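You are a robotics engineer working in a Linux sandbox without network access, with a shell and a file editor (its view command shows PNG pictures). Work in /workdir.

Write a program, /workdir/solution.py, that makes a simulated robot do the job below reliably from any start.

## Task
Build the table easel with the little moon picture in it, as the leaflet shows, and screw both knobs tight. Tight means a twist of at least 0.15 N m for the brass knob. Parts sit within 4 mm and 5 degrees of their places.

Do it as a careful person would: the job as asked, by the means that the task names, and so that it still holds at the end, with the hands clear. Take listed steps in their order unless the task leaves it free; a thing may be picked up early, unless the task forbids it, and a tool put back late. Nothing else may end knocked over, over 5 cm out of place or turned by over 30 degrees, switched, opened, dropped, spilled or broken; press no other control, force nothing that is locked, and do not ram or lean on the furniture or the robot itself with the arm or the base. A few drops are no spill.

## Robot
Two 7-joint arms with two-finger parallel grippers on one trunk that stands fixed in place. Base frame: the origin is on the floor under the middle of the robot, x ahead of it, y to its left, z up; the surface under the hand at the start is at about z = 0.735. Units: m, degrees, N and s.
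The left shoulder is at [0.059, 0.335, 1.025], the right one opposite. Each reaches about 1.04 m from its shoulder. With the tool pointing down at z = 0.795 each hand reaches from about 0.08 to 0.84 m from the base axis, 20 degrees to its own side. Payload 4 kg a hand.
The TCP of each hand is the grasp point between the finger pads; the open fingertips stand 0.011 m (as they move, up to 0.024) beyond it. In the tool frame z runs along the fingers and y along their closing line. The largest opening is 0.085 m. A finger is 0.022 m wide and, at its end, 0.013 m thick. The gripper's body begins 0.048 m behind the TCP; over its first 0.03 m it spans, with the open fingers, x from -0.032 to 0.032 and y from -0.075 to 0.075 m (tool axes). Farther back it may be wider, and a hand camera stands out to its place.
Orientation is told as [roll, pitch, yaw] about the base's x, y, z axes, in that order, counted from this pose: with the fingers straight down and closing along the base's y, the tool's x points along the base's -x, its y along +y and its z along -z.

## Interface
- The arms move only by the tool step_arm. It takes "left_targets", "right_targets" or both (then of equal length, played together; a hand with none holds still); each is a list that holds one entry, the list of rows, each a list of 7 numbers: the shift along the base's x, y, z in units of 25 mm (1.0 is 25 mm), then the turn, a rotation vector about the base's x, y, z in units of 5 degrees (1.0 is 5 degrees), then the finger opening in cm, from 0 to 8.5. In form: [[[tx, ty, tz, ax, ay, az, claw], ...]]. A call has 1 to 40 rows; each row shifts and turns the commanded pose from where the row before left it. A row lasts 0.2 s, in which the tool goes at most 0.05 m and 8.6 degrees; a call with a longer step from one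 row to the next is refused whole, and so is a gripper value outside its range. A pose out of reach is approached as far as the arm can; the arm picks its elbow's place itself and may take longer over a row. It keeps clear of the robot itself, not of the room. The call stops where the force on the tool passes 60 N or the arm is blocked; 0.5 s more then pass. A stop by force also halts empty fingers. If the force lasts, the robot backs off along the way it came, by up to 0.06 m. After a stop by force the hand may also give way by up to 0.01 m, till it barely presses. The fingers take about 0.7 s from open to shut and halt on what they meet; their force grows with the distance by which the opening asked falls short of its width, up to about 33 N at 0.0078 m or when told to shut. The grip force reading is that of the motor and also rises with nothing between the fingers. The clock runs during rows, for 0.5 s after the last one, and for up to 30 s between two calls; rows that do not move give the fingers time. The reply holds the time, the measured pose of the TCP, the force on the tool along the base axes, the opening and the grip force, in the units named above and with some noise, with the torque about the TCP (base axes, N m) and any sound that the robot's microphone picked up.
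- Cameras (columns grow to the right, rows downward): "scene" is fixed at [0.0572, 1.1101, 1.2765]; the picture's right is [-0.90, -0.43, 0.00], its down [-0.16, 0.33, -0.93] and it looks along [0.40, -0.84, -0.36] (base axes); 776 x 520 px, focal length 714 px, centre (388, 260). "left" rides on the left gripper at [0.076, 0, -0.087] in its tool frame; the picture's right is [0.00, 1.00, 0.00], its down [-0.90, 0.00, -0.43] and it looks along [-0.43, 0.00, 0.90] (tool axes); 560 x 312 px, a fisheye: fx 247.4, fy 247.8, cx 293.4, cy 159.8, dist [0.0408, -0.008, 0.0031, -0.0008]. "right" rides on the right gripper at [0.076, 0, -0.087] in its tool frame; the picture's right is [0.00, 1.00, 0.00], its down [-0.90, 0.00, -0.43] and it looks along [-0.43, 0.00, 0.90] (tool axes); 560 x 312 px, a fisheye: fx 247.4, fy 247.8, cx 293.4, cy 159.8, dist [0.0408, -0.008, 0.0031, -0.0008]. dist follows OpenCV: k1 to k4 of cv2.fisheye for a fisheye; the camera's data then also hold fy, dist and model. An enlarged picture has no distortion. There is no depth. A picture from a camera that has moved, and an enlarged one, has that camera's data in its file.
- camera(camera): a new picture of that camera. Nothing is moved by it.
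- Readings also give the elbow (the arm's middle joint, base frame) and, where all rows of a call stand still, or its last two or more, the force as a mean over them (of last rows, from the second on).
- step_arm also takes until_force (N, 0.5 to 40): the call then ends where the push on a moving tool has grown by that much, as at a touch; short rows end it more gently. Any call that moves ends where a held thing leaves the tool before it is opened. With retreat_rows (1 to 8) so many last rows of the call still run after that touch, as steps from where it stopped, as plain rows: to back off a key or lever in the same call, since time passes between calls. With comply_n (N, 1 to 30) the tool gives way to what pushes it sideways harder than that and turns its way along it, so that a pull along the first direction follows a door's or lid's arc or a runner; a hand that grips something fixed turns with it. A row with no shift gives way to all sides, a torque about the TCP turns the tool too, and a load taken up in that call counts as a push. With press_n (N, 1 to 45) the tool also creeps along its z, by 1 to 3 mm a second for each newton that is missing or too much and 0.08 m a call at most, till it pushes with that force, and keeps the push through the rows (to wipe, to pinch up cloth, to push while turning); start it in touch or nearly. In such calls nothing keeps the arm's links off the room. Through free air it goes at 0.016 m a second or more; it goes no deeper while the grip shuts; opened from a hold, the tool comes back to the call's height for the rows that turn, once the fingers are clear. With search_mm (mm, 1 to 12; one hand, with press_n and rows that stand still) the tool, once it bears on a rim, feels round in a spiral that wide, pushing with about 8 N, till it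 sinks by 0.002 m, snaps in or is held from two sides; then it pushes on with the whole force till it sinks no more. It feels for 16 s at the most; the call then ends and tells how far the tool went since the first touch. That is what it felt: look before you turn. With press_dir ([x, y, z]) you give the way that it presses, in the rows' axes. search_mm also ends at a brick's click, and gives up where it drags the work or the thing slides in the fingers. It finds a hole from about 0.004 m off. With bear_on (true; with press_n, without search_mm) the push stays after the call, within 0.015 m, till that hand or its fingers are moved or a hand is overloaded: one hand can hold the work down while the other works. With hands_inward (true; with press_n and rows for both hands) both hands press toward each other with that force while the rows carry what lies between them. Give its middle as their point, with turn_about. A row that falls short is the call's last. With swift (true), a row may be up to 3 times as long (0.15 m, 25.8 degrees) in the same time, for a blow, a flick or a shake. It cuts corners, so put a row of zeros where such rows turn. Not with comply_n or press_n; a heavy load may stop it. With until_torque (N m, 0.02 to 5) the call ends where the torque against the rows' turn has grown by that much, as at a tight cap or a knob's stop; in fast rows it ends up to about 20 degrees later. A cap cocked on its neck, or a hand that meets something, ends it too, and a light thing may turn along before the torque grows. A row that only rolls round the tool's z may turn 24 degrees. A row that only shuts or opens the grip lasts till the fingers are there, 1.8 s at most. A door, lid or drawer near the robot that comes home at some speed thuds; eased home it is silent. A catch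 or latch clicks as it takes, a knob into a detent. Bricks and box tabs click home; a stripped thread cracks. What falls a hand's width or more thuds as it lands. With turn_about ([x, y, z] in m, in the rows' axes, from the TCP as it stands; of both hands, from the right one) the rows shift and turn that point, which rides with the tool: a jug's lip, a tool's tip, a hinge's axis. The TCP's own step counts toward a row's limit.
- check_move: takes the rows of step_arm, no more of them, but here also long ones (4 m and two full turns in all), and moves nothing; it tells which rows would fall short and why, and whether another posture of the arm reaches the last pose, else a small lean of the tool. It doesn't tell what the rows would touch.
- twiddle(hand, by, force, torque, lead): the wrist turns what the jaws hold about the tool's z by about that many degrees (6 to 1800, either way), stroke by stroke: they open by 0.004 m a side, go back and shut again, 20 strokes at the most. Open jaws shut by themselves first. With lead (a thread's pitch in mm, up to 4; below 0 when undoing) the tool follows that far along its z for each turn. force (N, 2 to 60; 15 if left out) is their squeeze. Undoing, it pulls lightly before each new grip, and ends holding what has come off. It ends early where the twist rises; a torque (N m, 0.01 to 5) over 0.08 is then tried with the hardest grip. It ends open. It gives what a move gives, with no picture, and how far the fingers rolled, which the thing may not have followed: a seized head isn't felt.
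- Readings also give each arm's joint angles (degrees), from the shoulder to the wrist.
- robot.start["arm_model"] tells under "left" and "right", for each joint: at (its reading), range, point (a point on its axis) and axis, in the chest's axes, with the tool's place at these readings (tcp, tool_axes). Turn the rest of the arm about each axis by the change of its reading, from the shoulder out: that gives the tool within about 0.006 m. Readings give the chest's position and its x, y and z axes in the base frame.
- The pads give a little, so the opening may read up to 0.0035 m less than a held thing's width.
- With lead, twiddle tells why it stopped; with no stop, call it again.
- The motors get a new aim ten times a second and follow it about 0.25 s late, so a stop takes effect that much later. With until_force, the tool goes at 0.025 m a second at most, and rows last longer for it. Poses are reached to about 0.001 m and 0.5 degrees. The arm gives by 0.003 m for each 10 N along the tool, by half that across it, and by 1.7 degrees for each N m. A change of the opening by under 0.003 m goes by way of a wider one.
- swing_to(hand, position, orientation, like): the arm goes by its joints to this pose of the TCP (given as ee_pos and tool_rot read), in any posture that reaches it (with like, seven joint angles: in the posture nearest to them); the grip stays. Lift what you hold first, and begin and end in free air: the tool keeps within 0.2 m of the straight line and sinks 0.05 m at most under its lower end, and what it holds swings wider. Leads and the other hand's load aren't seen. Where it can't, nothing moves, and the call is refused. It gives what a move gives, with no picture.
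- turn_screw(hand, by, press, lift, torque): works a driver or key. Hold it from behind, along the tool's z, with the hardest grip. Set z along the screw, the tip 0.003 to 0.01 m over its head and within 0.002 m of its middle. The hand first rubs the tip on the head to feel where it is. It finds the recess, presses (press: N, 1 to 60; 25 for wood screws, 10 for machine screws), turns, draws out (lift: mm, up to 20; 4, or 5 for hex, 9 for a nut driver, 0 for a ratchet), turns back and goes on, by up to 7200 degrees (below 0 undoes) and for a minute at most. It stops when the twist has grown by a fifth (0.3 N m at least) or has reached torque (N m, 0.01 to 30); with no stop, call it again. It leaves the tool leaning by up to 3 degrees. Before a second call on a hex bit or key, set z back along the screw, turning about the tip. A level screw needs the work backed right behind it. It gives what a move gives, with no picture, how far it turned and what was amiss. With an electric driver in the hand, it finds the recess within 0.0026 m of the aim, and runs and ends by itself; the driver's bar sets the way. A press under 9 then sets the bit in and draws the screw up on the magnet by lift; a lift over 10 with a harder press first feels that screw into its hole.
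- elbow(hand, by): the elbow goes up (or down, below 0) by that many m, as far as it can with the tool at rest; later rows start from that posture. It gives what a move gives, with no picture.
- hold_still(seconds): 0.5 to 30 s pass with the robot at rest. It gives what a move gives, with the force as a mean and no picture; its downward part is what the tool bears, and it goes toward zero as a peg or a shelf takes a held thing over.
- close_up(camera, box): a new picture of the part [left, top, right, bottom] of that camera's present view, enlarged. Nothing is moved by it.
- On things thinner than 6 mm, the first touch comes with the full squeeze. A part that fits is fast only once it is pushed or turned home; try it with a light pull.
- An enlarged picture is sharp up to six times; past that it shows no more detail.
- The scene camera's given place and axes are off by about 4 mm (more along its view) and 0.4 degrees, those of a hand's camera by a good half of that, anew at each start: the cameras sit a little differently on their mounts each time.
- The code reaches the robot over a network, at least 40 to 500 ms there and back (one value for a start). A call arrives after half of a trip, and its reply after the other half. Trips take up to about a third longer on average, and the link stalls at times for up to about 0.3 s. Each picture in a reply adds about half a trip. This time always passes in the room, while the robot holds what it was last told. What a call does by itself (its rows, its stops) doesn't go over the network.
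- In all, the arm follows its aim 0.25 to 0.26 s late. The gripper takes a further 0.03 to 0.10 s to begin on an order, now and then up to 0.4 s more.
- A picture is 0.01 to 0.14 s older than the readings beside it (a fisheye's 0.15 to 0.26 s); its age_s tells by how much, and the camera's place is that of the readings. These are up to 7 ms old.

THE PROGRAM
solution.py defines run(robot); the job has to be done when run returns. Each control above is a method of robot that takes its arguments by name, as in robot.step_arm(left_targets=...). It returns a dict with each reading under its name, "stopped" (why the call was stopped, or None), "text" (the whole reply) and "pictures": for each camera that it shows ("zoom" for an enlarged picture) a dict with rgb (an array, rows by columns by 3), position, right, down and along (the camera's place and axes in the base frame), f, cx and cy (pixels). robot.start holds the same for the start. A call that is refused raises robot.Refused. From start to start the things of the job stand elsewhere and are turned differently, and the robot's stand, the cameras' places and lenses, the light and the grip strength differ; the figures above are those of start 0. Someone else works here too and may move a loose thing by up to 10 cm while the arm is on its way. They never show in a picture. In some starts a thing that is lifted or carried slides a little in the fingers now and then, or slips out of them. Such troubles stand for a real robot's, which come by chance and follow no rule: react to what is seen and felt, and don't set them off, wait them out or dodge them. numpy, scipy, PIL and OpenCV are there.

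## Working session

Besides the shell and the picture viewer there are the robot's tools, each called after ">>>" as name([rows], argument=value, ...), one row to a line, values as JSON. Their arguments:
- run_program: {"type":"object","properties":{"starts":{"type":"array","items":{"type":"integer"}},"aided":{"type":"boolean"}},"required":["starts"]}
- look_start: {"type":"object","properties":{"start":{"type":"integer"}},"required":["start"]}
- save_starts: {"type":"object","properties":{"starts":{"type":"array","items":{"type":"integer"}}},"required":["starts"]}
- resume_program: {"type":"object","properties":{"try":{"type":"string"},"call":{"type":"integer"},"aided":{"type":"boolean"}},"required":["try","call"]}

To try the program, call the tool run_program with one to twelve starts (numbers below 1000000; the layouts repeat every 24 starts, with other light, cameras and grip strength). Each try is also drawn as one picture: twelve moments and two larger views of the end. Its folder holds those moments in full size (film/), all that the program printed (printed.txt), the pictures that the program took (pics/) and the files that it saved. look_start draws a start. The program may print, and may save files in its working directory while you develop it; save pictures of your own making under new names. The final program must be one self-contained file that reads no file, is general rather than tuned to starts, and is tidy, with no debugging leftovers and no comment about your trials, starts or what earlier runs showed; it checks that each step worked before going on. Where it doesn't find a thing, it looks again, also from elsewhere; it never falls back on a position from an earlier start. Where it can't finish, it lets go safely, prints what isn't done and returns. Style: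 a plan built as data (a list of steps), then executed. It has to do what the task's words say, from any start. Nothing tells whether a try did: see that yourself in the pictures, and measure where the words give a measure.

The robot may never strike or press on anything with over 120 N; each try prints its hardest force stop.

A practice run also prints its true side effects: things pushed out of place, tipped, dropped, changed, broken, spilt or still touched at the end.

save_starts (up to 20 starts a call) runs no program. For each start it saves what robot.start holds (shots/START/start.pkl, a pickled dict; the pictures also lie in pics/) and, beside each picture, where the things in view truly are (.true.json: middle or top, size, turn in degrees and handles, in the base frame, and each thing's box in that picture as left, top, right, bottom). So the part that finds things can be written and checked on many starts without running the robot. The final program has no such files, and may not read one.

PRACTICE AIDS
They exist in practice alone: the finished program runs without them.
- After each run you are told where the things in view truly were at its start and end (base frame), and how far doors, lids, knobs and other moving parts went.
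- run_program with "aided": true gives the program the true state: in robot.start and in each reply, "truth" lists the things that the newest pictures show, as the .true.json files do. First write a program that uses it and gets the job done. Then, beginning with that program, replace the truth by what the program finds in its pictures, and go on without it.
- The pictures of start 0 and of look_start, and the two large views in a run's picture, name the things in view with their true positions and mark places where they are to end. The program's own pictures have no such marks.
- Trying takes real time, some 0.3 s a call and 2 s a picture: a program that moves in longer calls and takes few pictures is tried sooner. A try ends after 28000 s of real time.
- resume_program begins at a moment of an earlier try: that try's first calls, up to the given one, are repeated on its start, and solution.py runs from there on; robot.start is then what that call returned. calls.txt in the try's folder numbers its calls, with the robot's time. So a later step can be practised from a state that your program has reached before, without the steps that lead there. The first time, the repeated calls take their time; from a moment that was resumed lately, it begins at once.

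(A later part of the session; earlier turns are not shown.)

>>> run_program(starts=[24,25,26,27,28,29,30,31,32,35,37,41], aided=true)

```text
start 24: the program ran to its end; ended at 774 s after 364 calls; force stops 0; side effects: none; picture: runs/040_start24/film.png
truly, at the start (base frame, m): easel base middle [0.554, 0.065, 0.761], turned -17.0 degrees; easel mast middle [0.609, 0.2, 0.742], turned -87.0 degrees; easel mast middle [0.676, 0.264, 0.742], turned -100.0 degrees; easel ledge middle [0.561, -0.076, 0.744], turned -7.0 degrees; easel top bar middle [0.532, -0.215, 0.744], turned -92.0 degrees; little moon picture middle [0.824, 0.212, 0.798], turned -93.0 degrees; brass knob middle [0.505, 0.297, 0.744], turned -135.0 degrees; brass knob middle [0.568, 0.418, 0.744], turned 105.0 degrees; sealed gold glitter bottle middle [0.53, 0.51, 0.793], turned -90.0 degrees; sealed silver metallic bottle middle [0.62, 0.52, 0.786], turned -90.0 degrees; leaflet middle [0.777, -0.1, 0.868], turned -90.0 degrees; sealed base coat jar middle [0.54, 0.59, 0.772], turned -90.0 degrees; caddy handle middle [0.62, 0.59, 0.791], turned 90.0 degrees; picture holder middle [0.824, 0.212, 0.75], turned -93.0 degrees; wide chip brush middle [0.697, 0.551, 0.751], turned 0.0 degrees
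truly, at the end (base frame, m): easel base middle [0.559, 0.065, 0.761], turned -15.0 degrees; easel mast middle [0.51, 0.073, 0.839], turned 75.0 degrees; easel mast middle [0.606, 0.047, 0.839], turned 165.0 degrees; easel ledge middle [0.526, 0.204, 0.82], turned 30.0 degrees; easel top bar middle [0.532, -0.215, 0.744], turned -92.0 degrees; little moon picture middle [0.824, 0.212, 0.798], turned -93.0 degrees; brass knob middle [0.505, 0.297, 0.744], turned -135.0 degrees; brass knob middle [0.568, 0.418, 0.744], turned 105.0 degrees; sealed gold glitter bottle middle [0.53, 0.51, 0.793], turned -90.0 degrees; sealed silver metallic bottle middle [0.62, 0.52, 0.786], turned -90.0 degrees; caddy handle middle [0.62, 0.59, 0.791], turned 90.0 degrees; sealed base coat jar middle [0.54, 0.59, 0.772], turned -90.0 degrees; round mirror bezel middle [0.37, -0.535, 0.742], turned 90.0 degrees; wide chip brush middle [0.697, 0.551, 0.751], turned 0.0 degrees; leaflet middle [0.777, -0.1, 0.868], turned -90.0 degrees; long gold ray middle [0.455, -0.629, 0.742], turned 3.0 degrees
find the table
find the parts
put in the first mast
  the mast slipped out of the fingers
put in the first mast
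  TEST DROP mast 15 19
  the mast slipped out of the fingers
put in the first mast
put in the second mast
put in the second mast
slide the ledge down the masts
  TEST DROP ledge 11 12
  the ledge slipped out of the fingers
slide the ledge down the masts
slide the ledge down the masts
  the fingers did not close on the ledge as they should
slide the ledge down the masts
slide the ledge down the masts
slide the ledge down the masts
not done: slide the ledge down the masts; stand the picture on the ledge; put the top bar on the studs; put the first knob on its stud

start 25: the program ran to its end; ended at 472 s after 224 calls; force stops 0; side effects: none; picture: runs/040_start25/film.png
truly, at the start (base frame, m): easel base middle [0.403, -0.025, 0.761], turned 71.0 degrees; easel mast middle [0.443, 0.101, 0.742], turned -92.0 degrees; easel mast middle [0.471, 0.151, 0.742], turned -92.0 degrees; easel ledge middle [0.424, -0.192, 0.744], turned -19.0 degrees; easel top bar middle [0.409, -0.34, 0.744], turned -32.0 degrees; little moon picture middle [0.657, 0.184, 0.798], turned -102.0 degrees; brass knob middle [0.511, 0.314, 0.744], turned 115.0 degrees; brass knob middle [0.37, 0.206, 0.744], turned 175.0 degrees; leaflet middle [0.627, -0.2, 0.868], turned -90.0 degrees; picture holder middle [0.657, 0.184, 0.75], turned -102.0 degrees; sealed silver metallic bottle middle [0.47, 0.42, 0.786], turned -90.0 degrees; sealed gold glitter bottle middle [0.38, 0.41, 0.793], turned -90.0 degrees; wide chip brush middle [0.547, 0.451, 0.751], turned 0.0 degrees; caddy handle middle [0.47, 0.49, 0.791], turned 90.0 degrees; narrow chip brush middle [0.615, 0.451, 0.751], turned 0.0 degrees; brush rest middle [0.595, 0.461, 0.743], turned -90.0 degrees
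truly, at the end (base frame, m): easel base middle [0.414, -0.322, 0.778], turned 168.0 degrees; easel mast middle [0.386, 0.106, 0.742], turned -121.0 degrees; easel mast middle [0.471, 0.151, 0.742], turned -92.0 degrees; easel ledge middle [0.421, -0.21, 0.744], turned -31.0 degrees; easel top bar middle [0.407, -0.349, 0.744], turned -31.0 degrees; little moon picture middle [0.657, 0.184, 0.798], turned -102.0 degrees; brass knob middle [0.511, 0.314, 0.744], turned 115.0 degrees; brass knob middle [0.37, 0.206, 0.744], turned 175.0 degrees; sealed gold glitter bottle middle [0.38, 0.41, 0.793], turned -90.0 degrees; sealed silver metallic bottle middle [0.47, 0.42, 0.786], turned -90.0 degrees; caddy handle middle [0.47, 0.49, 0.791], turned 90.0 degrees; sealed base coat jar middle [0.39, 0.49, 0.772], turned -90.0 degrees; wide chip brush middle [0.547, 0.451, 0.751], turned 0.0 degrees; leaflet middle [0.627, -0.2, 0.868], turned -90.0 degrees; narrow chip brush middle [0.615, 0.451, 0.751], turned 0.0 degrees; brush rest middle [0.595, 0.461, 0.743], turned -90.0 degrees
truly, parts that move: right window handle turns from 0 (shut) to 90 (open) degrees: 0 at the start, 0 to 0 on the way, 0 at the end; left window handle turns from 0 (shut) to 90 (open) degrees: 0 at the start, 0 to 0 on the way, 0 at the end
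find the table
find the parts
put in the first mast
  TEST DROP mast 19 31
  the mast slipped out of the fingers
put in the first mast
  the base is not plain to see
put in the first mast
  the base is not in sight
put in the first mast
  the base is not in sight
put in the first mast
  the base is not in sight
put in the first mast
  the base is not in sight
not done: put in the first mast; put in the second mast; slide the ledge down the masts; stand the picture on the ledge; put the top bar on the studs; put the first knob on its stud

start 26: the program ran to its end; ended at 1112 s after 433 calls; force stops 0; side effects: easel mast1 on the floor; picture: runs/040_start26/film.png
truly, at the start (base frame, m): easel base middle [0.658, 0.024, 0.761], turned 150.0 degrees; easel mast middle [0.756, 0.15, 0.742], turned -87.0 degrees; easel mast middle [0.746, 0.195, 0.742], turned -84.0 degrees; easel ledge middle [0.661, -0.121, 0.744], turned -3.0 degrees; easel top bar middle [0.68, -0.27, 0.744], turned 157.0 degrees; little moon picture middle [0.913, 0.173, 0.798], turned -96.0 degrees; brass knob middle [0.645, 0.35, 0.744], turned -135.0 degrees; brass knob middle [0.616, 0.276, 0.744], turned -123.0 degrees; sealed gold glitter bottle middle [0.63, 0.46, 0.793], turned -90.0 degrees; leaflet middle [0.877, -0.15, 0.868], turned -90.0 degrees; sealed silver metallic bottle middle [0.72, 0.47, 0.786], turned -90.0 degrees; sealed base coat jar middle [0.64, 0.54, 0.772], turned -90.0 degrees
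truly, at the end (base frame, m): easel base middle [0.645, 0.039, 0.761], turned 90.0 degrees; easel mast middle [0.651, -0.011, 0.839], turned -90.0 degrees; easel mast middle [0.619, -0.141, 0.007], turned 58.0 degrees; easel ledge middle [0.661, -0.121, 0.744], turned -3.0 degrees; easel top bar middle [0.68, -0.27, 0.744], turned 157.0 degrees; little moon picture middle [0.913, 0.173, 0.798], turned -96.0 degrees; brass knob middle [0.645, 0.35, 0.744], turned -135.0 degrees; brass knob middle [0.616, 0.276, 0.744], turned -123.0 degrees; sealed gold glitter bottle middle [0.63, 0.46, 0.793], turned -90.0 degrees; sealed silver metallic bottle middle [0.72, 0.47, 0.786], turned -90.0 degrees; caddy handle middle [0.72, 0.54, 0.791], turned 90.0 degrees; sealed base coat jar middle [0.64, 0.54, 0.772], turned -90.0 degrees; wide chip brush middle [0.797, 0.501, 0.751], turned 0.0 degrees; leaflet middle [0.877, -0.15, 0.868], turned -90.0 degrees; round mirror bezel middle [0.47, -0.585, 0.742], turned 90.0 degrees; narrow chip brush middle [0.865, 0.501, 0.751], turned 0.0 degrees
truly, parts that move: left window handle turns from 0 (shut) to 90 (open) degrees: 0 at the start, 0 to 0 on the way, 0 at the end
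find the table
find the parts
set the base within reach
put in the first mast
  TEST DROP mast 19 25
  the mast slipped out of the fingers
put in the first mast
  the mast is no longer where it was
put in the first mast
put in the second mast
  the mast is no longer where it was
put in the second mast
  the mast is not in sight
put in the second mast
  the mast is not in sight
put in the second mast
  there is no way to move the mast
put in the second mast
  the mast is not in sight
put in the second mast
  the mast is not in sight
not done: put in the second mast; slide the ledge down the masts; stand the picture on the ledge; put the top bar on the studs; put the first knob on its stud

start 27: the program ran to its end; ended at 1014 s after 420 calls; force stops 0; side effects: none; picture: runs/040_start27/film.png
truly, at the start (base frame, m): easel base middle [0.518, -0.025, 0.761], turned 90.0 degrees; easel mast middle [0.516, 0.101, 0.742], turned -96.0 degrees; easel mast middle [0.556, 0.149, 0.742], turned -85.0 degrees; easel ledge middle [0.518, -0.234, 0.744], turned -9.0 degrees; easel top bar middle [0.505, -0.319, 0.744], turned 170.0 degrees; little moon picture middle [0.733, 0.178, 0.798], turned -84.0 degrees; brass knob middle [0.487, 0.28, 0.744], turned 75.0 degrees; brass knob middle [0.577, 0.207, 0.744], turned -175.0 degrees; sealed gold glitter bottle middle [0.48, 0.41, 0.793], turned -90.0 degrees; leaflet middle [0.727, -0.2, 0.868], turned -90.0 degrees; sealed silver metallic bottle middle [0.57, 0.42, 0.786], turned -90.0 degrees; picture holder middle [0.733, 0.178, 0.75], turned -84.0 degrees; caddy handle middle [0.57, 0.49, 0.791], turned 90.0 degrees; wide chip brush middle [0.647, 0.451, 0.751], turned 0.0 degrees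; sealed base coat jar middle [0.49, 0.49, 0.772], turned -90.0 degrees; narrow chip brush middle [0.715, 0.451, 0.751], turned 0.0 degrees
truly, at the end (base frame, m): easel base middle [0.504, -0.029, 0.761], turned 81.0 degrees; easel mast middle [0.585, 0.108, 0.742], turned -95.0 degrees; easel mast middle [0.439, -0.143, 0.742], turned 67.0 degrees; easel ledge middle [0.518, -0.235, 0.744], turned -9.0 degrees; easel top bar middle [0.505, -0.319, 0.744], turned 170.0 degrees; little moon picture middle [0.733, 0.178, 0.798], turned -84.0 degrees; brass knob middle [0.487, 0.28, 0.744], turned 75.0 degrees; brass knob middle [0.577, 0.207, 0.744], turned -175.0 degrees; sealed gold glitter bottle middle [0.48, 0.41, 0.793], turned -90.0 degrees; sealed silver metallic bottle middle [0.57, 0.42, 0.786], turned -90.0 degrees; caddy handle middle [0.57, 0.49, 0.791], turned 90.0 degrees; sealed base coat jar middle [0.49, 0.49, 0.772], turned -90.0 degrees; wide chip brush middle [0.647, 0.451, 0.751], turned 0.0 degrees; leaflet middle [0.727, -0.2, 0.868], turned -90.0 degrees; narrow chip brush middle [0.715, 0.451, 0.751], turned 0.0 degrees; brush rest middle [0.695, 0.462, 0.743], turned -90.0 degrees
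find the table
find the parts
put in the first mast
  the fingers did not close on the mast as they should
put in the first mast
  TEST DROP mast 17 20
  the mast slipped out of the fingers
put in the first mast
  the mast is no longer where it was
put in the first mast
  the mast does not go in
put in the first mast
  the mast does not go in
put in the first mast
  the mast does not go in
not done: put in the first mast; put in the second mast; slide the ledge down the masts; stand the picture on the ledge; put the top bar on the studs; put the first knob on its stud

start 28: the program ran to its end; ended at 993 s after 516 calls; force stops 0; side effects: easel ledge was dropped, not set down; easel knob0 was dropped, not set down; picture: runs/040_start28/film.png
truly, at the start (base frame, m): easel base middle [0.582, -0.068, 0.761], turned -1.0 degrees; easel mast middle [0.591, 0.037, 0.742], turned -82.0 degrees; easel mast middle [0.58, 0.089, 0.742], turned -93.0 degrees; easel ledge middle [0.559, -0.188, 0.744], turned -6.0 degrees; easel top bar middle [0.573, -0.422, 0.744], turned 37.0 degrees; little moon picture middle [0.758, 0.088, 0.798], turned -102.0 degrees; brass knob middle [0.643, 0.191, 0.744], turned -143.0 degrees; brass knob middle [0.744, 0.228, 0.744], turned -174.0 degrees; sealed gold glitter bottle middle [0.53, 0.36, 0.793], turned -90.0 degrees; sealed silver metallic bottle middle [0.62, 0.37, 0.786], turned -90.0 degrees; leaflet middle [0.777, -0.25, 0.868], turned -90.0 degrees; caddy handle middle [0.62, 0.44, 0.791], turned 90.0 degrees; sealed base coat jar middle [0.54, 0.44, 0.772], turned -90.0 degrees; wide chip brush middle [0.697, 0.401, 0.751], turned 0.0 degrees; picture holder middle [0.758, 0.088, 0.75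], turned -102.0 degrees; narrow chip brush middle [0.765, 0.401, 0.751], turned 0.0 degrees
truly, at the end (base frame, m): easel base middle [0.584, -0.076, 0.761], turned -3.0 degrees; easel mast middle [0.633, -0.084, 0.839], turned -93.0 degrees; easel mast middle [0.533, -0.079, 0.839], turned -3.0 degrees; easel ledge middle [0.583, -0.098, 0.794], turned -3.0 degrees; easel top bar middle [0.583, -0.076, 0.909], turned -3.0 degrees; little moon picture middle [0.582, -0.094, 0.853], turned -4.0 degrees; brass knob middle [0.576, -0.003, 0.745], turned 149.0 degrees; brass knob middle [0.633, -0.066, 0.931], turned 72.0 degrees; sealed gold glitter bottle middle [0.53, 0.36, 0.793], turned -90.0 degrees; caddy handle middle [0.62, 0.44, 0.791], turned 90.0 degrees; sealed silver metallic bottle middle [0.62, 0.37, 0.786], turned -90.0 degrees; sealed base coat jar middle [0.54, 0.44, 0.772], turned -90.0 degrees; wide chip brush middle [0.697, 0.401, 0.751], turned 0.0 degrees; leaflet middle [0.777, -0.25, 0.868], turned -90.0 degrees; brush rest middle [0.745, 0.412, 0.743], turned -90.0 degrees; narrow chip brush middle [0.765, 0.401, 0.751], turned 0.0 degrees
find the table
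find the parts
put in the first mast
  TEST DROP mast 14 17
  the mast slipped out of the fingers
put in the first mast
  the mast slipped out of the fingers
put in the first mast
put in the second mast
put in the second mast
slide the ledge down the masts
  TEST DROP ledge 7 12
  the ledge slipped out of the fingers
slide the ledge down the masts
slide the ledge down the masts
stand the picture on the ledge
stand the picture on the ledge
put the top bar on the studs
  TEST DROP top bar 17 18
  the top bar slipped out of the fingers
put the top bar on the studs
put the first knob on its stud
  TEST DROP knob 6 9
  the knob slipped out of the fingers
put the first knob on its stud

start 29: the program ran to its end; ended at 1012 s after 393 calls; force stops 0; side effects: none; picture: runs/040_start29/film.png
truly, at the start (base frame, m): easel base middle [0.625, 0.119, 0.761], turned -94.0 degrees; easel mast middle [0.662, 0.245, 0.742], turned -85.0 degrees; easel mast middle [0.641, 0.301, 0.742], turned -96.0 degrees; easel ledge middle [0.582, -0.067, 0.744], turned -90.0 degrees; easel top bar middle [0.654, -0.141, 0.744], turned -99.0 degrees; little moon picture middle [0.828, 0.333, 0.798], turned -65.0 degrees; brass knob middle [0.514, 0.167, 0.744], turned 64.0 degrees; brass knob middle [0.568, 0.358, 0.744], turned 80.0 degrees; sealed gold glitter bottle middle [0.58, 0.56, 0.793], turned -90.0 degrees; sealed silver metallic bottle middle [0.67, 0.57, 0.786], turned -90.0 degrees; sealed base coat jar middle [0.59, 0.64, 0.772], turned -90.0 degrees; caddy handle middle [0.67, 0.64, 0.791], turned 90.0 degrees; wide chip brush middle [0.747, 0.601, 0.751], turned 0.0 degrees; picture holder middle [0.828, 0.333, 0.75], turned -65.0 degrees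; leaflet middle [0.812, -0.007, 0.868], turned -91.0 degrees; narrow chip brush middle [0.815, 0.601, 0.751], turned 0.0 degrees
truly, at the end (base frame, m): easel base middle [0.617, 0.112, 0.761], turned 90.0 degrees; easel mast middle [0.623, 0.162, 0.839], turned 180.0 degrees; easel mast middle [0.623, 0.061, 0.839], turned 90.0 degrees; easel ledge middle [0.555, 0.297, 0.82], turned -86.0 degrees; easel top bar middle [0.654, -0.141, 0.744], turned -99.0 degrees; little moon picture middle [0.828, 0.333, 0.798], turned -65.0 degrees; brass knob middle [0.513, 0.166, 0.744], turned 66.0 degrees; brass knob middle [0.568, 0.358, 0.744], turned 80.0 degrees; sealed gold glitter bottle middle [0.58, 0.56, 0.793], turned -90.0 degrees; round mirror bezel middle [0.42, -0.485, 0.742], turned 90.0 degrees; sealed silver metallic bottle middle [0.67, 0.57, 0.786], turned -90.0 degrees; long gold ray middle [0.505, -0.579, 0.742], turned 3.0 degrees; caddy handle middle [0.67, 0.64, 0.791], turned 90.0 degrees; picture holder middle [0.828, 0.333, 0.75], turned -65.0 degrees; sealed base coat jar middle [0.59, 0.64, 0.772], turned -90.0 degrees; long gold ray middle [0.505, -0.632, 0.742], turned -2.0 degrees
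truly, parts that move: left window handle turns from 0 (shut) to 90 (open) degrees: 0 at the start, 0 to 0 on the way, 0 at the end
find the table
find the parts
set the base within reach
put in the first mast
  TEST DROP mast 9 17
  the mast slipped out of the fingers
put in the first mast
put in the second mast
put in the second mast
slide the ledge down the masts
  TEST DROP ledge 27 31
  the ledge slipped out of the fingers
slide the ledge down the masts
slide the ledge down the masts
  the fingers did not close on the ledge as they should
slide the ledge down the masts
  the fingers did not close on the ledge as they should
slide the ledge down the masts
  the fingers did not close on the ledge as they should
slide the ledge down the masts
  there is no room to grip the ledge
not done: slide the ledge down the masts; stand the picture on the ledge; put the top bar on the studs; put the first knob on its stud

start 30: the program ran to its end; ended at 836 s after 403 calls; force stops 0; side effects: easel bar was dropped, not set down; easel ledge was dropped, not set down; picture: runs/040_start30/film.png
truly, at the start (base frame, m): easel base middle [0.667, 0.03, 0.761], turned -91.0 degrees; easel mast middle [0.666, 0.168, 0.742], turned -78.0 degrees; easel mast middle [0.694, 0.252, 0.742], turned -72.0 degrees; easel ledge middle [0.668, -0.107, 0.744], turned -179.0 degrees; easel top bar middle [0.648, -0.216, 0.744], turned 131.0 degrees; little moon picture middle [0.869, 0.268, 0.798], turned -64.0 degrees; brass knob middle [0.727, 0.384, 0.744], turned -94.0 degrees; brass knob middle [0.815, 0.156, 0.744], turned 129.0 degrees; sealed gold glitter bottle middle [0.63, 0.51, 0.793], turned -90.0 degrees; leaflet middle [0.877, -0.1,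 0.868], turned -90.0 degrees; sealed silver metallic bottle middle [0.72, 0.52, 0.786], turned -90.0 degrees; sealed base coat jar middle [0.64, 0.59, 0.772], turned -90.0 degrees
truly, at the end (base frame, m): easel base middle [0.648, 0.041, 0.761], turned 91.0 degrees; easel mast middle [0.652, 0.091, 0.839], turned -179.0 degrees; easel mast middle [0.654, -0.009, 0.839], turned -89.0 degrees; easel ledge middle [0.669, 0.041, 0.794], turned 91.0 degrees; easel top bar middle [0.605, 0.043, 0.755], turned 89.0 degrees; little moon picture middle [0.666, 0.042, 0.853], turned 91.0 degrees; brass knob middle [0.727, 0.384, 0.744], turned -94.0 degrees; brass knob middle [0.815, 0.156, 0.744], turned 129.0 degrees; sealed gold glitter bottle middle [0.63, 0.51, 0.793], turned -90.0 degrees; picture holder middle [0.723, 0.258, 0.75], turned -64.0 degrees; sealed silver metallic bottle middle [0.72, 0.52, 0.786], turned -90.0 degrees; caddy handle middle [0.72, 0.59, 0.791], turned 90.0 degrees; sealed base coat jar middle [0.64, 0.59, 0.772], turned -90.0 degrees; round mirror bezel middle [0.47, -0.535, 0.742], turned 90.0 degrees; wide chip brush middle [0.797, 0.551, 0.751], turned 0.0 degrees; leaflet middle [0.877, -0.1, 0.868], turned -90.0 degrees
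find the table
find the parts
set the base within reach
put in the first mast
  TEST DROP mast 15 18
  the mast slipped out of the fingers
put in the first mast
put in the second mast
slide the ledge down the masts
slide the ledge down the masts
  TEST DROP ledge 7 14
  the ledge slipped out of the fingers
slide the ledge down the masts
stand the picture on the ledge
stand the picture on the ledge
put the top bar on the studs
  TEST DROP top bar 14 15
  the top bar slipped out of the fingers
put the top bar on the studs
  there is no way to move the top bar
put the top bar on the studs
  there is no way to move the top bar
put the top bar on the studs
  there is no way to move the top bar
put the top bar on the studs
  there is no way to move the top bar
put the top bar on the studs
  there is no way to move the top bar
not done: put the top bar on the studs; put the first knob on its stud

start 31: the program ran to its end; ended at 880 s after 502 calls; force stops 0; side effects: easel bar was dropped, not set down; easel knob0 was dropped, not set down; picture: runs/040_start31/film.png
truly, at the start (base frame, m): easel base middle [0.548, 0.005, 0.761], turned -92.0 degrees; easel mast middle [0.592, 0.149, 0.742], turned -86.0 degrees; easel mast middle [0.563, 0.186, 0.742], turned -91.0 degrees; easel ledge middle [0.566, -0.14, 0.744], turned 8.0 degrees; easel top bar middle [0.587, -0.325, 0.744], turned 135.0 degrees; little moon picture middle [0.745, 0.211, 0.798], turned -92.0 degrees; brass knob middle [0.502, 0.321, 0.744], turned -169.0 degrees; brass knob middle [0.757, 0.36, 0.744], turned 17.0 degrees; sealed gold glitter bottle middle [0.53, 0.46, 0.793], turned -90.0 degrees; sealed silver metallic bottle middle [0.62, 0.47, 0.786],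 turned -90.0 degrees; leaflet middle [0.777, -0.15, 0.868], turned -90.0 degrees; picture holder middle [0.745, 0.211, 0.75], turned -92.0 degrees; caddy handle middle [0.62, 0.54, 0.791], turned 90.0 degrees; sealed base coat jar middle [0.54, 0.54, 0.772], turned -90.0 degrees; wide chip brush middle [0.697, 0.501, 0.751], turned 0.0 degrees
truly, at the end (base frame, m): easel base middle [0.548, -0.004, 0.761], turned 91.0 degrees; easel mast middle [0.554, -0.053, 0.839], turned -89.0 degrees; easel mast middle [0.552, 0.046, 0.839], turned 91.0 degrees; easel ledge middle [0.57, -0.004, 0.795], turned 91.0 degrees; easel top bar middle [0.546, -0.003, 0.909], turned 91.0 degrees; little moon picture middle [0.566, -0.005, 0.853], turned 91.0 degrees; brass knob middle [0.536, -0.053, 0.931], turned -117.0 degrees; brass knob middle [0.757, 0.36, 0.744], turned 17.0 degrees; sealed gold glitter bottle middle [0.53, 0.46, 0.793], turned -90.0 degrees; sealed silver metallic bottle middle [0.62, 0.47, 0.786], turned -90.0 degrees; caddy handle middle [0.62, 0.54, 0.791], turned 90.0 degrees; sealed base coat jar middle [0.54, 0.54, 0.772], turned -90.0 degrees; wide chip brush middle [0.697, 0.501, 0.751], turned 0.0 degrees; leaflet middle [0.777, -0.15, 0.868], turned -90.0 degrees; picture holder middle [0.745, 0.211, 0.75], turned -92.0 degrees; round mirror bezel middle [0.37, -0.585, 0.742], turned 90.0 degrees
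find the table
find the parts
set the base within reach
put in the first mast
  TEST DROP mast 14 17
  the mast slipped out of the fingers
put in the first mast
put in the second mast
slide the ledge down the masts
slide the ledge down the masts
  TEST DROP ledge 19 19
  the ledge slipped out of the fingers
slide the ledge down the masts
stand the picture on the ledge
put the top bar on the studs
  TEST DROP top bar 10 17
  the top bar slipped out of the fingers
put the top bar on the studs
put the first knob on its stud
  TEST DROP knob 12 18
  the knob slipped out of the fingers
put the first knob on its stud
put the first knob on its stud
put the first knob on its stud
put the first knob on its stud

start 32: the program ran to its end; ended at 989 s after 471 calls; force stops 0; side effects: none; picture: runs/040_start32/film.png
truly, at the start (base frame, m): easel base middle [0.513, -0.047, 0.761], turned -108.0 degrees; easel mast middle [0.544, 0.106, 0.742], turned -91.0 degrees; easel mast middle [0.565, 0.184, 0.742], turned -103.0 degrees; easel ledge middle [0.499, -0.354, 0.744], turned -14.0 degrees; easel top bar middle [0.516, -0.249, 0.744], turned -171.0 degrees; little moon picture middle [0.727, 0.222, 0.798], turned -118.0 degrees; brass knob middle [0.463, 0.31, 0.744], turned 77.0 degrees; brass knob middle [0.672, 0.106, 0.744], turned -19.0 degrees; sealed gold glitter bottle middle [0.48, 0.41, 0.793], turned -90.0 degrees; sealed silver metallic bottle middle [0.57, 0.42, 0.786], turned -90.0 degrees; caddy handle middle [0.57, 0.49, 0.791], turned 90.0 degrees; sealed base coat jar middle [0.49, 0.49, 0.772], turned -90.0 degrees; wide chip brush middle [0.647, 0.451, 0.751], turned 0.0 degrees; picture holder middle [0.727, 0.222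, 0.75], turned -118.0 degrees; narrow chip brush middle [0.715, 0.451, 0.751], turned 0.0 degrees; leaflet middle [0.729, -0.179, 0.868], turned -89.0 degrees
truly, at the end (base frame, m): easel base middle [0.52, -0.191, 0.761], turned 121.0 degrees; easel mast middle [0.499, -0.145, 0.839], turned 31.0 degrees; easel mast middle [0.55, -0.231, 0.839], turned -59.0 degrees; easel ledge middle [0.538, -0.179, 0.794], turned 121.0 degrees; easel top bar middle [0.555, -0.347, 0.744], turned -88.0 degrees; little moon picture middle [0.535, -0.181, 0.853], turned 121.0 degrees; brass knob middle [0.463, 0.31, 0.744], turned 77.0 degrees; brass knob middle [0.672, 0.106, 0.744], turned -19.0 degrees; sealed gold glitter bottle middle [0.48, 0.41, 0.793], turned -90.0 degrees; sealed silver metallic bottle middle [0.57, 0.42, 0.786], turned -90.0 degrees; caddy handle middle [0.57, 0.49, 0.791], turned 90.0 degrees; sealed base coat jar middle [0.49, 0.49, 0.772], turned -90.0 degrees; wide chip brush middle [0.647, 0.451, 0.751], turned 0.0 degrees; leaflet middle [0.729, -0.179, 0.868], turned -89.0 degrees; narrow chip brush middle [0.715, 0.451, 0.751], turned 0.0 degrees; brush rest middle [0.695, 0.461, 0.743], turned -90.0 degrees
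find the table
find the parts
set the base within reach
put in the first mast
  TEST DROP mast 16 19
  the mast slipped out of the fingers
put in the first mast
put in the second mast
put in the second mast
slide the ledge down the masts
  TEST DROP ledge 11 22
  the ledge slipped out of the fingers
slide the ledge down the masts
slide the ledge down the masts
stand the picture on the ledge
put the top bar on the studs
  TEST DROP top bar 20 21
  the top bar slipped out of the fingers
put the top bar on the studs
put the top bar on the studs
  the top bar is no longer where it was
put the top bar on the studs
put the top bar on the studs
  the right arm has no clear way
put the top bar on the studs
not done: put the top bar on the studs; put the first knob on its stud

start 35: the program ran to its end; ended at 797 s after 261 calls; force stops 0; side effects: easel mast1 on the floor; picture: runs/040_start35/film.png
truly, at the start (base frame, m): easel base middle [0.549, -0.004, 0.761], turned 88.0 degrees; easel mast middle [0.573, 0.15, 0.742], turned -87.0 degrees; easel mast middle [0.603, 0.188, 0.742], turned -92.0 degrees; easel ledge middle [0.578, -0.129, 0.744], turned -4.0 degrees; easel top bar middle [0.517, -0.276, 0.744], turned -86.0 degrees; little moon picture middle [0.748, 0.28, 0.798], turned -69.0 degrees; brass knob middle [0.647, 0.237, 0.744], turned 35.0 degrees; brass knob middle [0.668, 0.096, 0.744], turned -11.0 degrees; sealed gold glitter bottle middle [0.53, 0.46, 0.793], turned -90.0 degrees; picture holder middle [0.748, 0.28, 0.75], turned -69.0 degrees; sealed silver metallic bottle middle [0.62, 0.47, 0.786], turned -90.0 degrees; caddy handle middle [0.62, 0.54, 0.791], turned 90.0 degrees; sealed base coat jar middle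 [0.54, 0.54, 0.772], turned -90.0 degrees; leaflet middle [0.777, -0.15, 0.868], turned -90.0 degrees; wide chip brush middle [0.697, 0.501, 0.751], turned 0.0 degrees
truly, at the end (base frame, m): easel base middle [0.549, -0.004, 0.761], turned 88.0 degrees; easel mast middle [0.662, 0.124, 0.742], turned -84.0 degrees; easel mast middle [0.327, 0.09, 0.007], turned 146.0 degrees; easel ledge middle [0.578, -0.129, 0.744], turned -4.0 degrees; easel top bar middle [0.517, -0.276, 0.744], turned -86.0 degrees; little moon picture middle [0.748, 0.28, 0.798], turned -69.0 degrees; brass knob middle [0.647, 0.237, 0.744], turned 35.0 degrees; brass knob middle [0.668, 0.096, 0.744], turned -11.0 degrees; sealed gold glitter bottle middle [0.53, 0.46, 0.793], turned -90.0 degrees; sealed silver metallic bottle middle [0.62, 0.47, 0.786], turned -90.0 degrees; caddy handle middle [0.62, 0.54, 0.791], turned 90.0 degrees; sealed base coat jar middle [0.54, 0.54, 0.772], turned -90.0 degrees; wide chip brush middle [0.697, 0.501, 0.751], turned 0.0 degrees; picture holder middle [0.748, 0.28, 0.75], turned -69.0 degrees; leaflet middle [0.777, -0.15, 0.868], turned -90.0 degrees; round mirror bezel middle [0.37, -0.585, 0.742], turned 90.0 degrees
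truly, parts that move: left window handle turns from 0 (shut) to 90 (open) degrees: 0 at the start, 0 to 0 on the way, 0 at the end
find the table
find the parts
put in the first mast
  the fingers did not close on the mast as they should
put in the first mast
  TEST DROP mast 17 17
  the mast slipped out of the fingers
put in the first mast
  the mast is no longer where it was
put in the first mast
  the mast is not in sight
put in the first mast
  the mast is not in sight
put in the first mast
  the mast is not in sight
not done: put in the first mast; put in the second mast; slide the ledge down the masts; stand the picture on the ledge; put the top bar on the studs; put the first knob on its stud

start 37: the program ran to its end; ended at 944 s after 333 calls; force stops 0; side effects: easel mast0 on the floor; picture: runs/040_start37/film.png
truly, at the start (base frame, m): easel base middle [0.565, -0.099, 0.761], turned -93.0 degrees; easel mast middle [0.58, 0.056, 0.742], turned -91.0 degrees; easel mast middle [0.59, 0.095, 0.742], turned -90.0 degrees; easel ledge middle [0.508, -0.295, 0.744], turned -98.0 degrees; easel top bar middle [0.609, -0.374, 0.744], turned -79.0 degrees; little moon picture middle [0.758, 0.172, 0.798], turned -101.0 degrees; brass knob middle [0.611, 0.134, 0.744], turned -8.0 degrees; brass knob middle [0.642, 0.188, 0.744], turned 150.0 degrees; sealed gold glitter bottle middle [0.53, 0.36, 0.793], turned -90.0 degrees; sealed silver metallic bottle middle [0.62, 0.37, 0.786], turned -90.0 degrees; leaflet middle [0.769, -0.193, 0.868], turned -90.0 degrees; sealed base coat jar middle [0.54, 0.44, 0.772], turned -90.0 degrees; caddy handle middle [0.62, 0.44, 0.791], turned 90.0 degrees
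truly, at the end (base frame, m): easel base middle [0.545, -0.1, 0.761], turned 90.0 degrees; easel mast middle [0.337, 0.233, 0.007], turned 49.0 degrees; easel mast middle [0.59, 0.095, 0.742], turned -90.0 degrees; easel ledge middle [0.508, -0.295, 0.744], turned -98.0 degrees; easel top bar middle [0.609, -0.374, 0.744], turned -79.0 degrees; little moon picture middle [0.758, 0.172, 0.798], turned -101.0 degrees; brass knob middle [0.611, 0.134, 0.744], turned -8.0 degrees; brass knob middle [0.642, 0.188, 0.744], turned 150.0 degrees; sealed gold glitter bottle middle [0.53, 0.36, 0.793], turned -90.0 degrees; caddy handle middle [0.62, 0.44, 0.791], turned 90.0 degrees; sealed silver metallic bottle middle [0.62, 0.37, 0.786], turned -90.0 degrees; sealed base coat jar middle [0.54, 0.44, 0.772], turned -90.0 degrees; wide chip brush middle [0.697, 0.401, 0.751], turned 0.0 degrees; leaflet middle [0.769, -0.193, 0.868], turned -90.0 degrees; brush rest middle [0.745, 0.412, 0.743], turned -90.0 degrees; narrow chip brush middle [0.765, 0.401, 0.751], turned 0.0 degrees
find the table
find the parts
set the base within reach
put in the first mast
  TEST DROP mast 13 19
  the mast slipped out of the fingers
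put in the first mast
  the mast is not in sight
put in the first mast
  the mast is not in sight
put in the first mast
  the mast is no longer where it was
put in the first mast
  the mast is no longer where it was
put in the first mast
  the mast is no longer where it was
not done: put in the first mast; put in the second mast; slide the ledge down the masts; stand the picture on the ledge; put the top bar on the studs; put the first knob on its stud

start 41: the program ran to its end; ended at 941 s after 469 calls; force stops 0; side effects: none; picture: runs/040_start41/film.png
truly, at the start (base frame, m): easel base middle [0.458, -0.047, 0.761], turned -166.0 degrees; easel mast middle [0.489, 0.071, 0.742], turned -86.0 degrees; easel mast middle [0.538, 0.143, 0.742], turned -92.0 degrees; easel ledge middle [0.465, -0.188, 0.744], turned -3.0 degrees; easel top bar middle [0.457, -0.348, 0.744], turned 0.0 degrees; little moon picture middle [0.705, 0.119, 0.798], turned -100.0 degrees; brass knob middle [0.457, 0.217, 0.744], turned 110.0 degrees; brass knob middle [0.52, 0.241, 0.744], turned 132.0 degrees; leaflet middle [0.677, -0.2, 0.868], turned -90.0 degrees; sealed gold glitter bottle middle [0.43, 0.41, 0.793], turned -90.0 degrees; sealed silver metallic bottle middle [0.52, 0.42, 0.786], turned -90.0 degrees; picture holder middle [0.705, 0.119, 0.75], turned -100.0 degrees; caddy handle middle [0.52, 0.49, 0.791], turned 90.0 degrees
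truly, at the end (base frame, m): easel base middle [0.459, -0.046, 0.761], turned -163.0 degrees; easel mast middle [0.506, -0.027, 0.839], turned -73.0 degrees; easel mast middle [0.41, -0.055, 0.839], turned 16.0 degrees; easel ledge middle [0.453, -0.026, 0.794], turned -164.0 degrees; easel top bar middle [0.46, -0.047, 0.909], turned -164.0 degrees; little moon picture middle [0.454, -0.029, 0.853], turned -164.0 degrees; brass knob middle [0.502, -0.03, 0.928], turned 90.0 degrees; brass knob middle [0.415, -0.071, 0.931], turned -51.0 degrees; sealed gold glitter bottle middle [0.43, 0.41, 0.793], turned -90.0 degrees; sealed silver metallic bottle middle [0.52, 0.42, 0.786], turned -90.0 degrees; caddy handle middle [0.52, 0.49, 0.791], turned 90.0 degrees; sealed base coat jar middle [0.44, 0.49, 0.772], turned -90.0 degrees; wide chip brush middle [0.597, 0.451, 0.751], turned 0.0 degrees; leaflet middle [0.677, -0.2, 0.868], turned -90.0 degrees; narrow chip brush middle [0.665, 0.451, 0.751], turned 0.0 degrees; brush rest middle [0.645, 0.462, 0.743], turned -90.0 degrees
find the table
find the parts
put in the first mast
  there is no room to grip the mast
put in the first mast
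  TEST DROP mast 15 19
  the mast slipped out of the fingers
put in the first mast
put in the second mast
slide the ledge down the masts
  TEST DROP ledge 28 29
  the ledge slipped out of the fingers
slide the ledge down the masts
stand the picture on the ledge
stand the picture on the ledge
put the top bar on the studs
put the top bar on the studs
  TEST DROP top bar 20 27
  the top bar slipped out of the fingers
put the top bar on the studs
put the first knob on its stud
  the knob is no longer where it was
put the first knob on its stud
  TEST DROP knob 13 15
  the knob slipped out of the fingers
put the first knob on its stud
```

```bash
cd /workdir; cat dev/tr.sh; cat > dev/ev.sh <<'E'
#!/bin/bash
# ev.sh RUN [from-pattern] : only the events of a trace
grep -vE "^      |close_up|<[a-z_/]*(park|aim)/(travel|set_claw)|swing_to|elbow|look_down" /workdir/runs/$1/trace.txt | awk -v p="${2:-== 3}" '$0~p{f=1} f' | sed -E 's/ T\[[^]]*\]//; s/step_arm//; s/<.*\/([a-z_]+\/[a-z_]+\/[a-z_]+)>/<\1>/; s/np\.//g; s/moved.*\) \[/[/; s/  +/ /g' | cut -c1-${W:-190}
E
chmod +x dev/ev.sh; dev/ev.sh 040_start25 TROUBLE | head -60; cat > dev/tru.py <<'E'
# tru.py RUN NAME : true poses over time
from fin import recs
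import sys
p=None
for n,T in recs(sys.argv[1]):
    s=sorted((tuple(round(c*1e3) for c in t['centre']),round(t['yaw']),round(t.get('tilt',0))) for t in T if sys.argv[2] in t['name'] and ('easel' in t['name'] or 'knob' in t['name'] or 'moon' in t['name']))
    if s and (p is None or any(x not in p for x in s)): print(n,s); p=s
E
cd dev; python3 tru.py 040_start25 mast | tail -8;python3 tru.py 040_start25 base | tail -5
```

```text
#!/bin/bash
# tr.sh run from to : compact trace
awk -v a=$2 -v b=$3 '/^[0-9]/{n=$1} n>=a&&n<=b' /workdir/runs/$1/trace.txt | grep -v close_up | sed -E "s/\[\"(left|right) joints allow[^\"]*\"(\]|, )//; s/step_arm +//; s/travel\/drive/tr/; s/\/drive>/>/; s/<.*\/([a-z_]+\/[a-z_]+)>/<\1>/; s/, / /g; s/'//g" | cut -c1-${4:-200}
!! TROUBLE the mast slipped out of the fingers mount/carry_out/go/_dropping/drive/order
== 3 put in the first mast call 71 cpu20
72 t149.6 L n11 p[349.7, 329.0, 1068.2] r[9.0, 20.0, -177.4] F[-0.2, 0.9, -0.7] w22.0 <_dropping/travel/drive>
 refit base 0.83 (418.8 -31.2 734.9 | -0.0 0.0 70.6) [0.8, 0.85]
 anyhow mast [75, 76] ('(527.4 163.5 777.6 | 155.1 80.0 -23.4)', 0, False_, [0.71, 0.0]) cpu5
77 t160.9 L n7 p[404.6, 180.3, 939.2] r[6.6, 3.8, -179.5] F[0.2, -0.2, 1.4] w84.9 <_dropping/travel/drive>
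79 t166.3 L n21 p[347.2, 138.0, 918.3] r[-9.8, -37.7, 32.4] F[-0.2, 0.2, -0.8] w84.9 <_dropping/travel/drive>
81 t174.3 L n34 p[512.7, 230.4, 911.3] r[-26.7, -31.5, -85.0] F[-1.0, -0.2, -0.4] w85.0 <_dropping/travel/drive>
 anyhow mast [78, 80, 82] False cpu3
 anyhow mast [75, 76, 84] ('(436.8 -45.7 809.8 | 152.4 65.5 -58.3)', 0, False_, [0.57, 0.55, 0.5]) cpu5
85 t188.5 R n6 p[305.2, -135.9, 1068.8] r[-5.5, 20.3, 178.5] F[-0.1, -0.5, -0.4] w85.0 <_dropping/travel/drive>
87 t193.1 R n9 p[280.1, -15.7, 935.8] r[-3.7, 20.9, 178.9] F[0.0, 0.7, 0.6] w85.0 <_dropping/travel/drive>
90 t198.0 R n7 p[365.6, -113.7, 913.5] r[-37.8, -9.3, 179.4] F[-0.2, -0.1, 0.1] w85.0 <_dropping/travel/drive>
92 t201.6 R n2 p[378.7, -128.8, 909.2] r[-43.2, -14.2, -178.9] F[0.1, 0.5, 0.1] w85.0 <_dropping/travel/drive>
94 t207.9 R n25 p[254.9, -6.9, 921.6] r[33.5, -26.6, -64.7] F[1.0, -0.5, 0.3] w85.0 <_dropping/travel/drive>
 anyhow mast [89, 93, 95] ('(309.1 22.2 740.3 | 10.6 65.7 -20.2)', 0, False_, [0.62, 0.69, 0.77]) cpu5
96 t215.3 L n8 p[346.9, 329.6, 1069.7] r[9.1, 19.7, -177.5] F[0.4, 0.3, -0.4] w84.8 <_dropping/travel/drive>
97 t219.6 R n18 p[347.4, -330.5, 1067.3] r[-9.1, 19.8, 177.5] F[-0.1, 0.1, -0.4] w85.0 <_dropping/travel/drive>
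 MOVE mast right grip (-21.3 0.0 103.1 | 180.0 65.0 180.0) from (309.1 22.2 740.3 | 10.6 65.7 -20.2) to (441.2 14.0 750.0 | -0.0 -10.0 -19.4) mount
99 t228.4 R n21 p[400.7, -39.1, 943.3] r[1.6, 1.7, -29.9] F[0.6, 0.6, -0.3] w85.0 <_dropping/travel/drive>
 refit mast 0.74 (308.0 22.2 740.3 | 10.6 65.7 -20.1) [0.72]
101 t230.3 R n4 p[376.9, -29.5, 862.9] r[4.1, 1.1, -29.8] F[-0.4, -0.4, -0.2] w85.0 <_dropping/travel/drive>
 refit mast 0.83 (309.2 22.6 740.3 | 10.6 65.7 -20.2) [0.8]
103 t232.2 R n1 p[377.1, -29.6, 863.2] r[4.2, 1.1, -29.8] F[0.2, -0.5, 0.4] w32.3 <pick_up/set_claw/drive>
104 t233.5 R n3 p[380.3, -26.4, 835.3] r[4.1, 1.1, -29.8] F[-0.5, 0.6, -0.3] w32.3 <pick_up/settle/drive>
105 t235.6 {'until_force': 6} R n7 p[382.0, -24.1, 801.5] r[4.1, 1.2, -29.8] F[0.1, 0.0, -0.5] w32.3 <pick_up/feel/drive>
106 t236.8 R n1 p[382.7, -23.8, 801.9] r[4.2, 1.2, -29.8] F[0.3, -0.5, -0.1] w14.0 <pick_up/set_claw/drive>
108 t238.7 R n4 p[382.3, -24.7, 841.9] r[4.3, 1.1, -29.8] F[-0.3, 0.1, -0.3] w14.0 <pick_up/pick_up/drive>
109 t241.6 R n11 p[392.6, 31.1, 923.0] r[-0.4, -74.9, -19.0] F[-0.2, -0.2, 0.1] w14.0 <_dropping/travel/drive>
110 t244.4 L n9 p[460.0, 168.5, 992.1] r[57.2, -21.2, 174.5] F[0.3, -0.7, -0.4] w84.8 <_dropping/travel/drive>
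 refit base 0.79 (418.8 -32.7 734.9 | -0.0 0.0 71.0) [0.0, 0.79]
 refit mast 0.73 (430.3 17.9 820.8 | -0.4 -10.6 -19.1) [0.82, 0.62]
113 t246.2 R n2 p[392.1, 29.4, 926.5] r[1.5, -74.2, -20.8] F[0.2, 0.4, -0.7] w14.0 <line_up/settle/drive>
114 t247.4 R n3 p[396.1, 27.4, 899.8] r[1.4, -74.3, -20.3] F[-0.2, -0.1, -0.9] w14.0 <line_up/settle/drive>
117 t250.2 L n6 p[453.6, 60.6, 1068.4] r[22.5, -15.5, 179.4] F[0.0, -0.2, -0.2] w84.8 <_dropping/travel/drive>
 refit base 0.73 (419.1 -31.5 734.9 | -0.0 0.0 71.0) [0.18, 0.63, 0.78]
 refit mast 0.64 (432.2 15.6 800.3 | -0.0 -9.6 -18.8) [0.66, 0.54, 0.58]
 refit mast 0.64 (432.2 15.6 800.2 | -0.0 -9.6 -18.9) [0.66, 0.53, 0.58]
119 t255.1 R n2 p[396.5, 29.6, 896.3] r[0.2, -74.6, -19.2] F[-0.8, -0.2, -0.2] w14.0 <line_up/settle/drive>
120 t256.2 {'until_force': 4} R n2 p[398.5, 28.4, 886.0] r[0.2, -74.7, -19.2] F[-0.2, -1.0, 0.3] w14.0 <push_home/feel/drive>
121 t258.8 {'until_force': 2.5} R n15 p[399.0, 28.2, 882.2] r[0.2, -74.6, -19.2] F[0.4, 0.5, -0.2] w14.0 STOP[row 10 (right hand): touch] <push_home/feel/drive>
122 t276.5 {'press_n': 10, 'press_dir': [0.164, -0.058, -0.985], 'search_mm': 3} R n3 p[399.9, 28.9, 870.3] r[0.7, -75.2, -19.8] F[-1.1, -2.2, 8.0] w14.0 ['the right tool went since the firs
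123 t277.8 R n3 p[394.7, 32.2, 893.2] r[2.4, -74.7, -21.9] F[-0.3, 0.1, -2.1] w14.0 <carry_out/settle/drive>
124 t278.8 R n2 p[396.5, 30.7, 896.9] r[0.2, -75.3, -19.3] F[0.0, 0.2, -1.7] w14.0 <carry_out/settle/drive>
125 t280.1 R n3 p[392.2, 29.4, 922.8] r[0.3, -74.5, -19.4] F[0.6, -0.9, -1.4] w14.0 <carry_out/settle/drive>
126 t282.3 L n6 p[458.9, 168.3, 990.1] r[57.6, -21.3, 174.7] F[0.1, 0.0, 0.6] w84.8 <_dropping/travel/drive>
 refit base False (419.1 -31.5 734.9 | -0.0 0.0 71.0) [0.0, 0.06]
129 t285.1 L n6 p[452.7, 62.4, 1081.2] r[22.4, -15.5, 179.3] F[-0.4, 0.9, 0.2] w84.8 <_dropping/travel/drive>
 refit base False (419.1 -31.5 734.9 | -0.0 0.0 71.0) [0.0, 0.08]
131 t289.0 L n13 p[361.9, 152.9, 1016.4] r[15.0, -52.1, -96.1] F[-0.4, -1.0, -0.8] w85.1 <_dropping/travel/drive>
 refit base False (419.1 -31.5 734.9 | -0.0 0.0 71.0) [0.0, 0.09]
!! TROUBLE the base is not plain to see mount/carry_out/line_up/measure
== 3 put in the first mast call 132 cpu46
133 t293.0 L n15 p[349.6, 329.8, 1068.1] r[8.9, 19.9, -177.6] F[-0.6, -0.3, 0.1] w84.9 <_dropping/travel/drive>
 refit base False (419.1 -31.5 734.9 | -0.0 0.0 71.0) [0.16]
!! TROUBLE the base is not in sight mount/review/search_table
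== 3 put in the first mast call 157 cpu53
158 t345.1 L n6 p[348.6, 331.4, 1069.1] r[8.8, 19.7, -177.5] F[0.0, -0.3, 1.1] w84.9 <_dropping/travel/drive>
 refit base False (419.1 -31.5 734.9 | -0.0 0.0 71.0) [0.0]
!! TROUBLE the base is not in sight mount/review/search_table
175 [((329, -421, 1022), 90, 102), ((471, 151, 742), -92, 90)]
177 [((329, -420, 1022), 90, 102), ((471, 151, 742), -92, 90)]
183 [((328, -420, 1022), 90, 102), ((471, 151, 742), -92, 90)]
188 [((328, -150, 1024), 90, 102), ((471, 151, 742), -92, 90)]
190 [((327, -421, 1021), 90, 102), ((471, 151, 742), -92, 90)]
206 [((330, -151, 1023), 90, 102), ((471, 151, 742), -92, 90)]
208 [((329, -421, 1021), 90, 102), ((471, 151, 742), -92, 90)]
215 [((387, 105, 750), -121, 97), ((471, 151, 742), -92, 90)]
135 [((404, -23, 798), 73, 11)]
137 [((404, -22, 797), 73, 12)]
139 [((404, -22, 796), 73, 12)]
144 [((405, -22, 793), 73, 13)]
147 [((414, -322, 778), 168, 12)]
```

```bash
cd /workdir; ls; wc -l src/*; cat build.sh; ls runs | tail -20
```

```text
__pycache__
build.sh
dev
pics
runs
shots
solution.py
src
start0
   169 src/10_geometry.py
   213 src/20_shapes.py
   279 src/25_vision.py
   235 src/30_arms.py
   345 src/40_workplace.py
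   410 src/50_handling.py
   230 src/60_finding.py
   360 src/70_mounting.py
   185 src/80_plan.py
  2426 total
#!/bin/bash
# build.sh [dev] [extra python lines]
cd /workdir; cat src/*.py > solution.py
if [ "$1" = dev ]; then cat dev/tail.py >> solution.py; shift; for l in "$@"; do echo "$l" >> solution.py; done; fi
python3 -m py_compile solution.py
035_start91
036_start85
037_start73
037_start76
037_start78
037_start89
038_start73
039_start73
040_start24
040_start25
040_start26
040_start27
040_start28
040_start29
040_start30
040_start31
040_start32
040_start35
040_start37
040_start41
```

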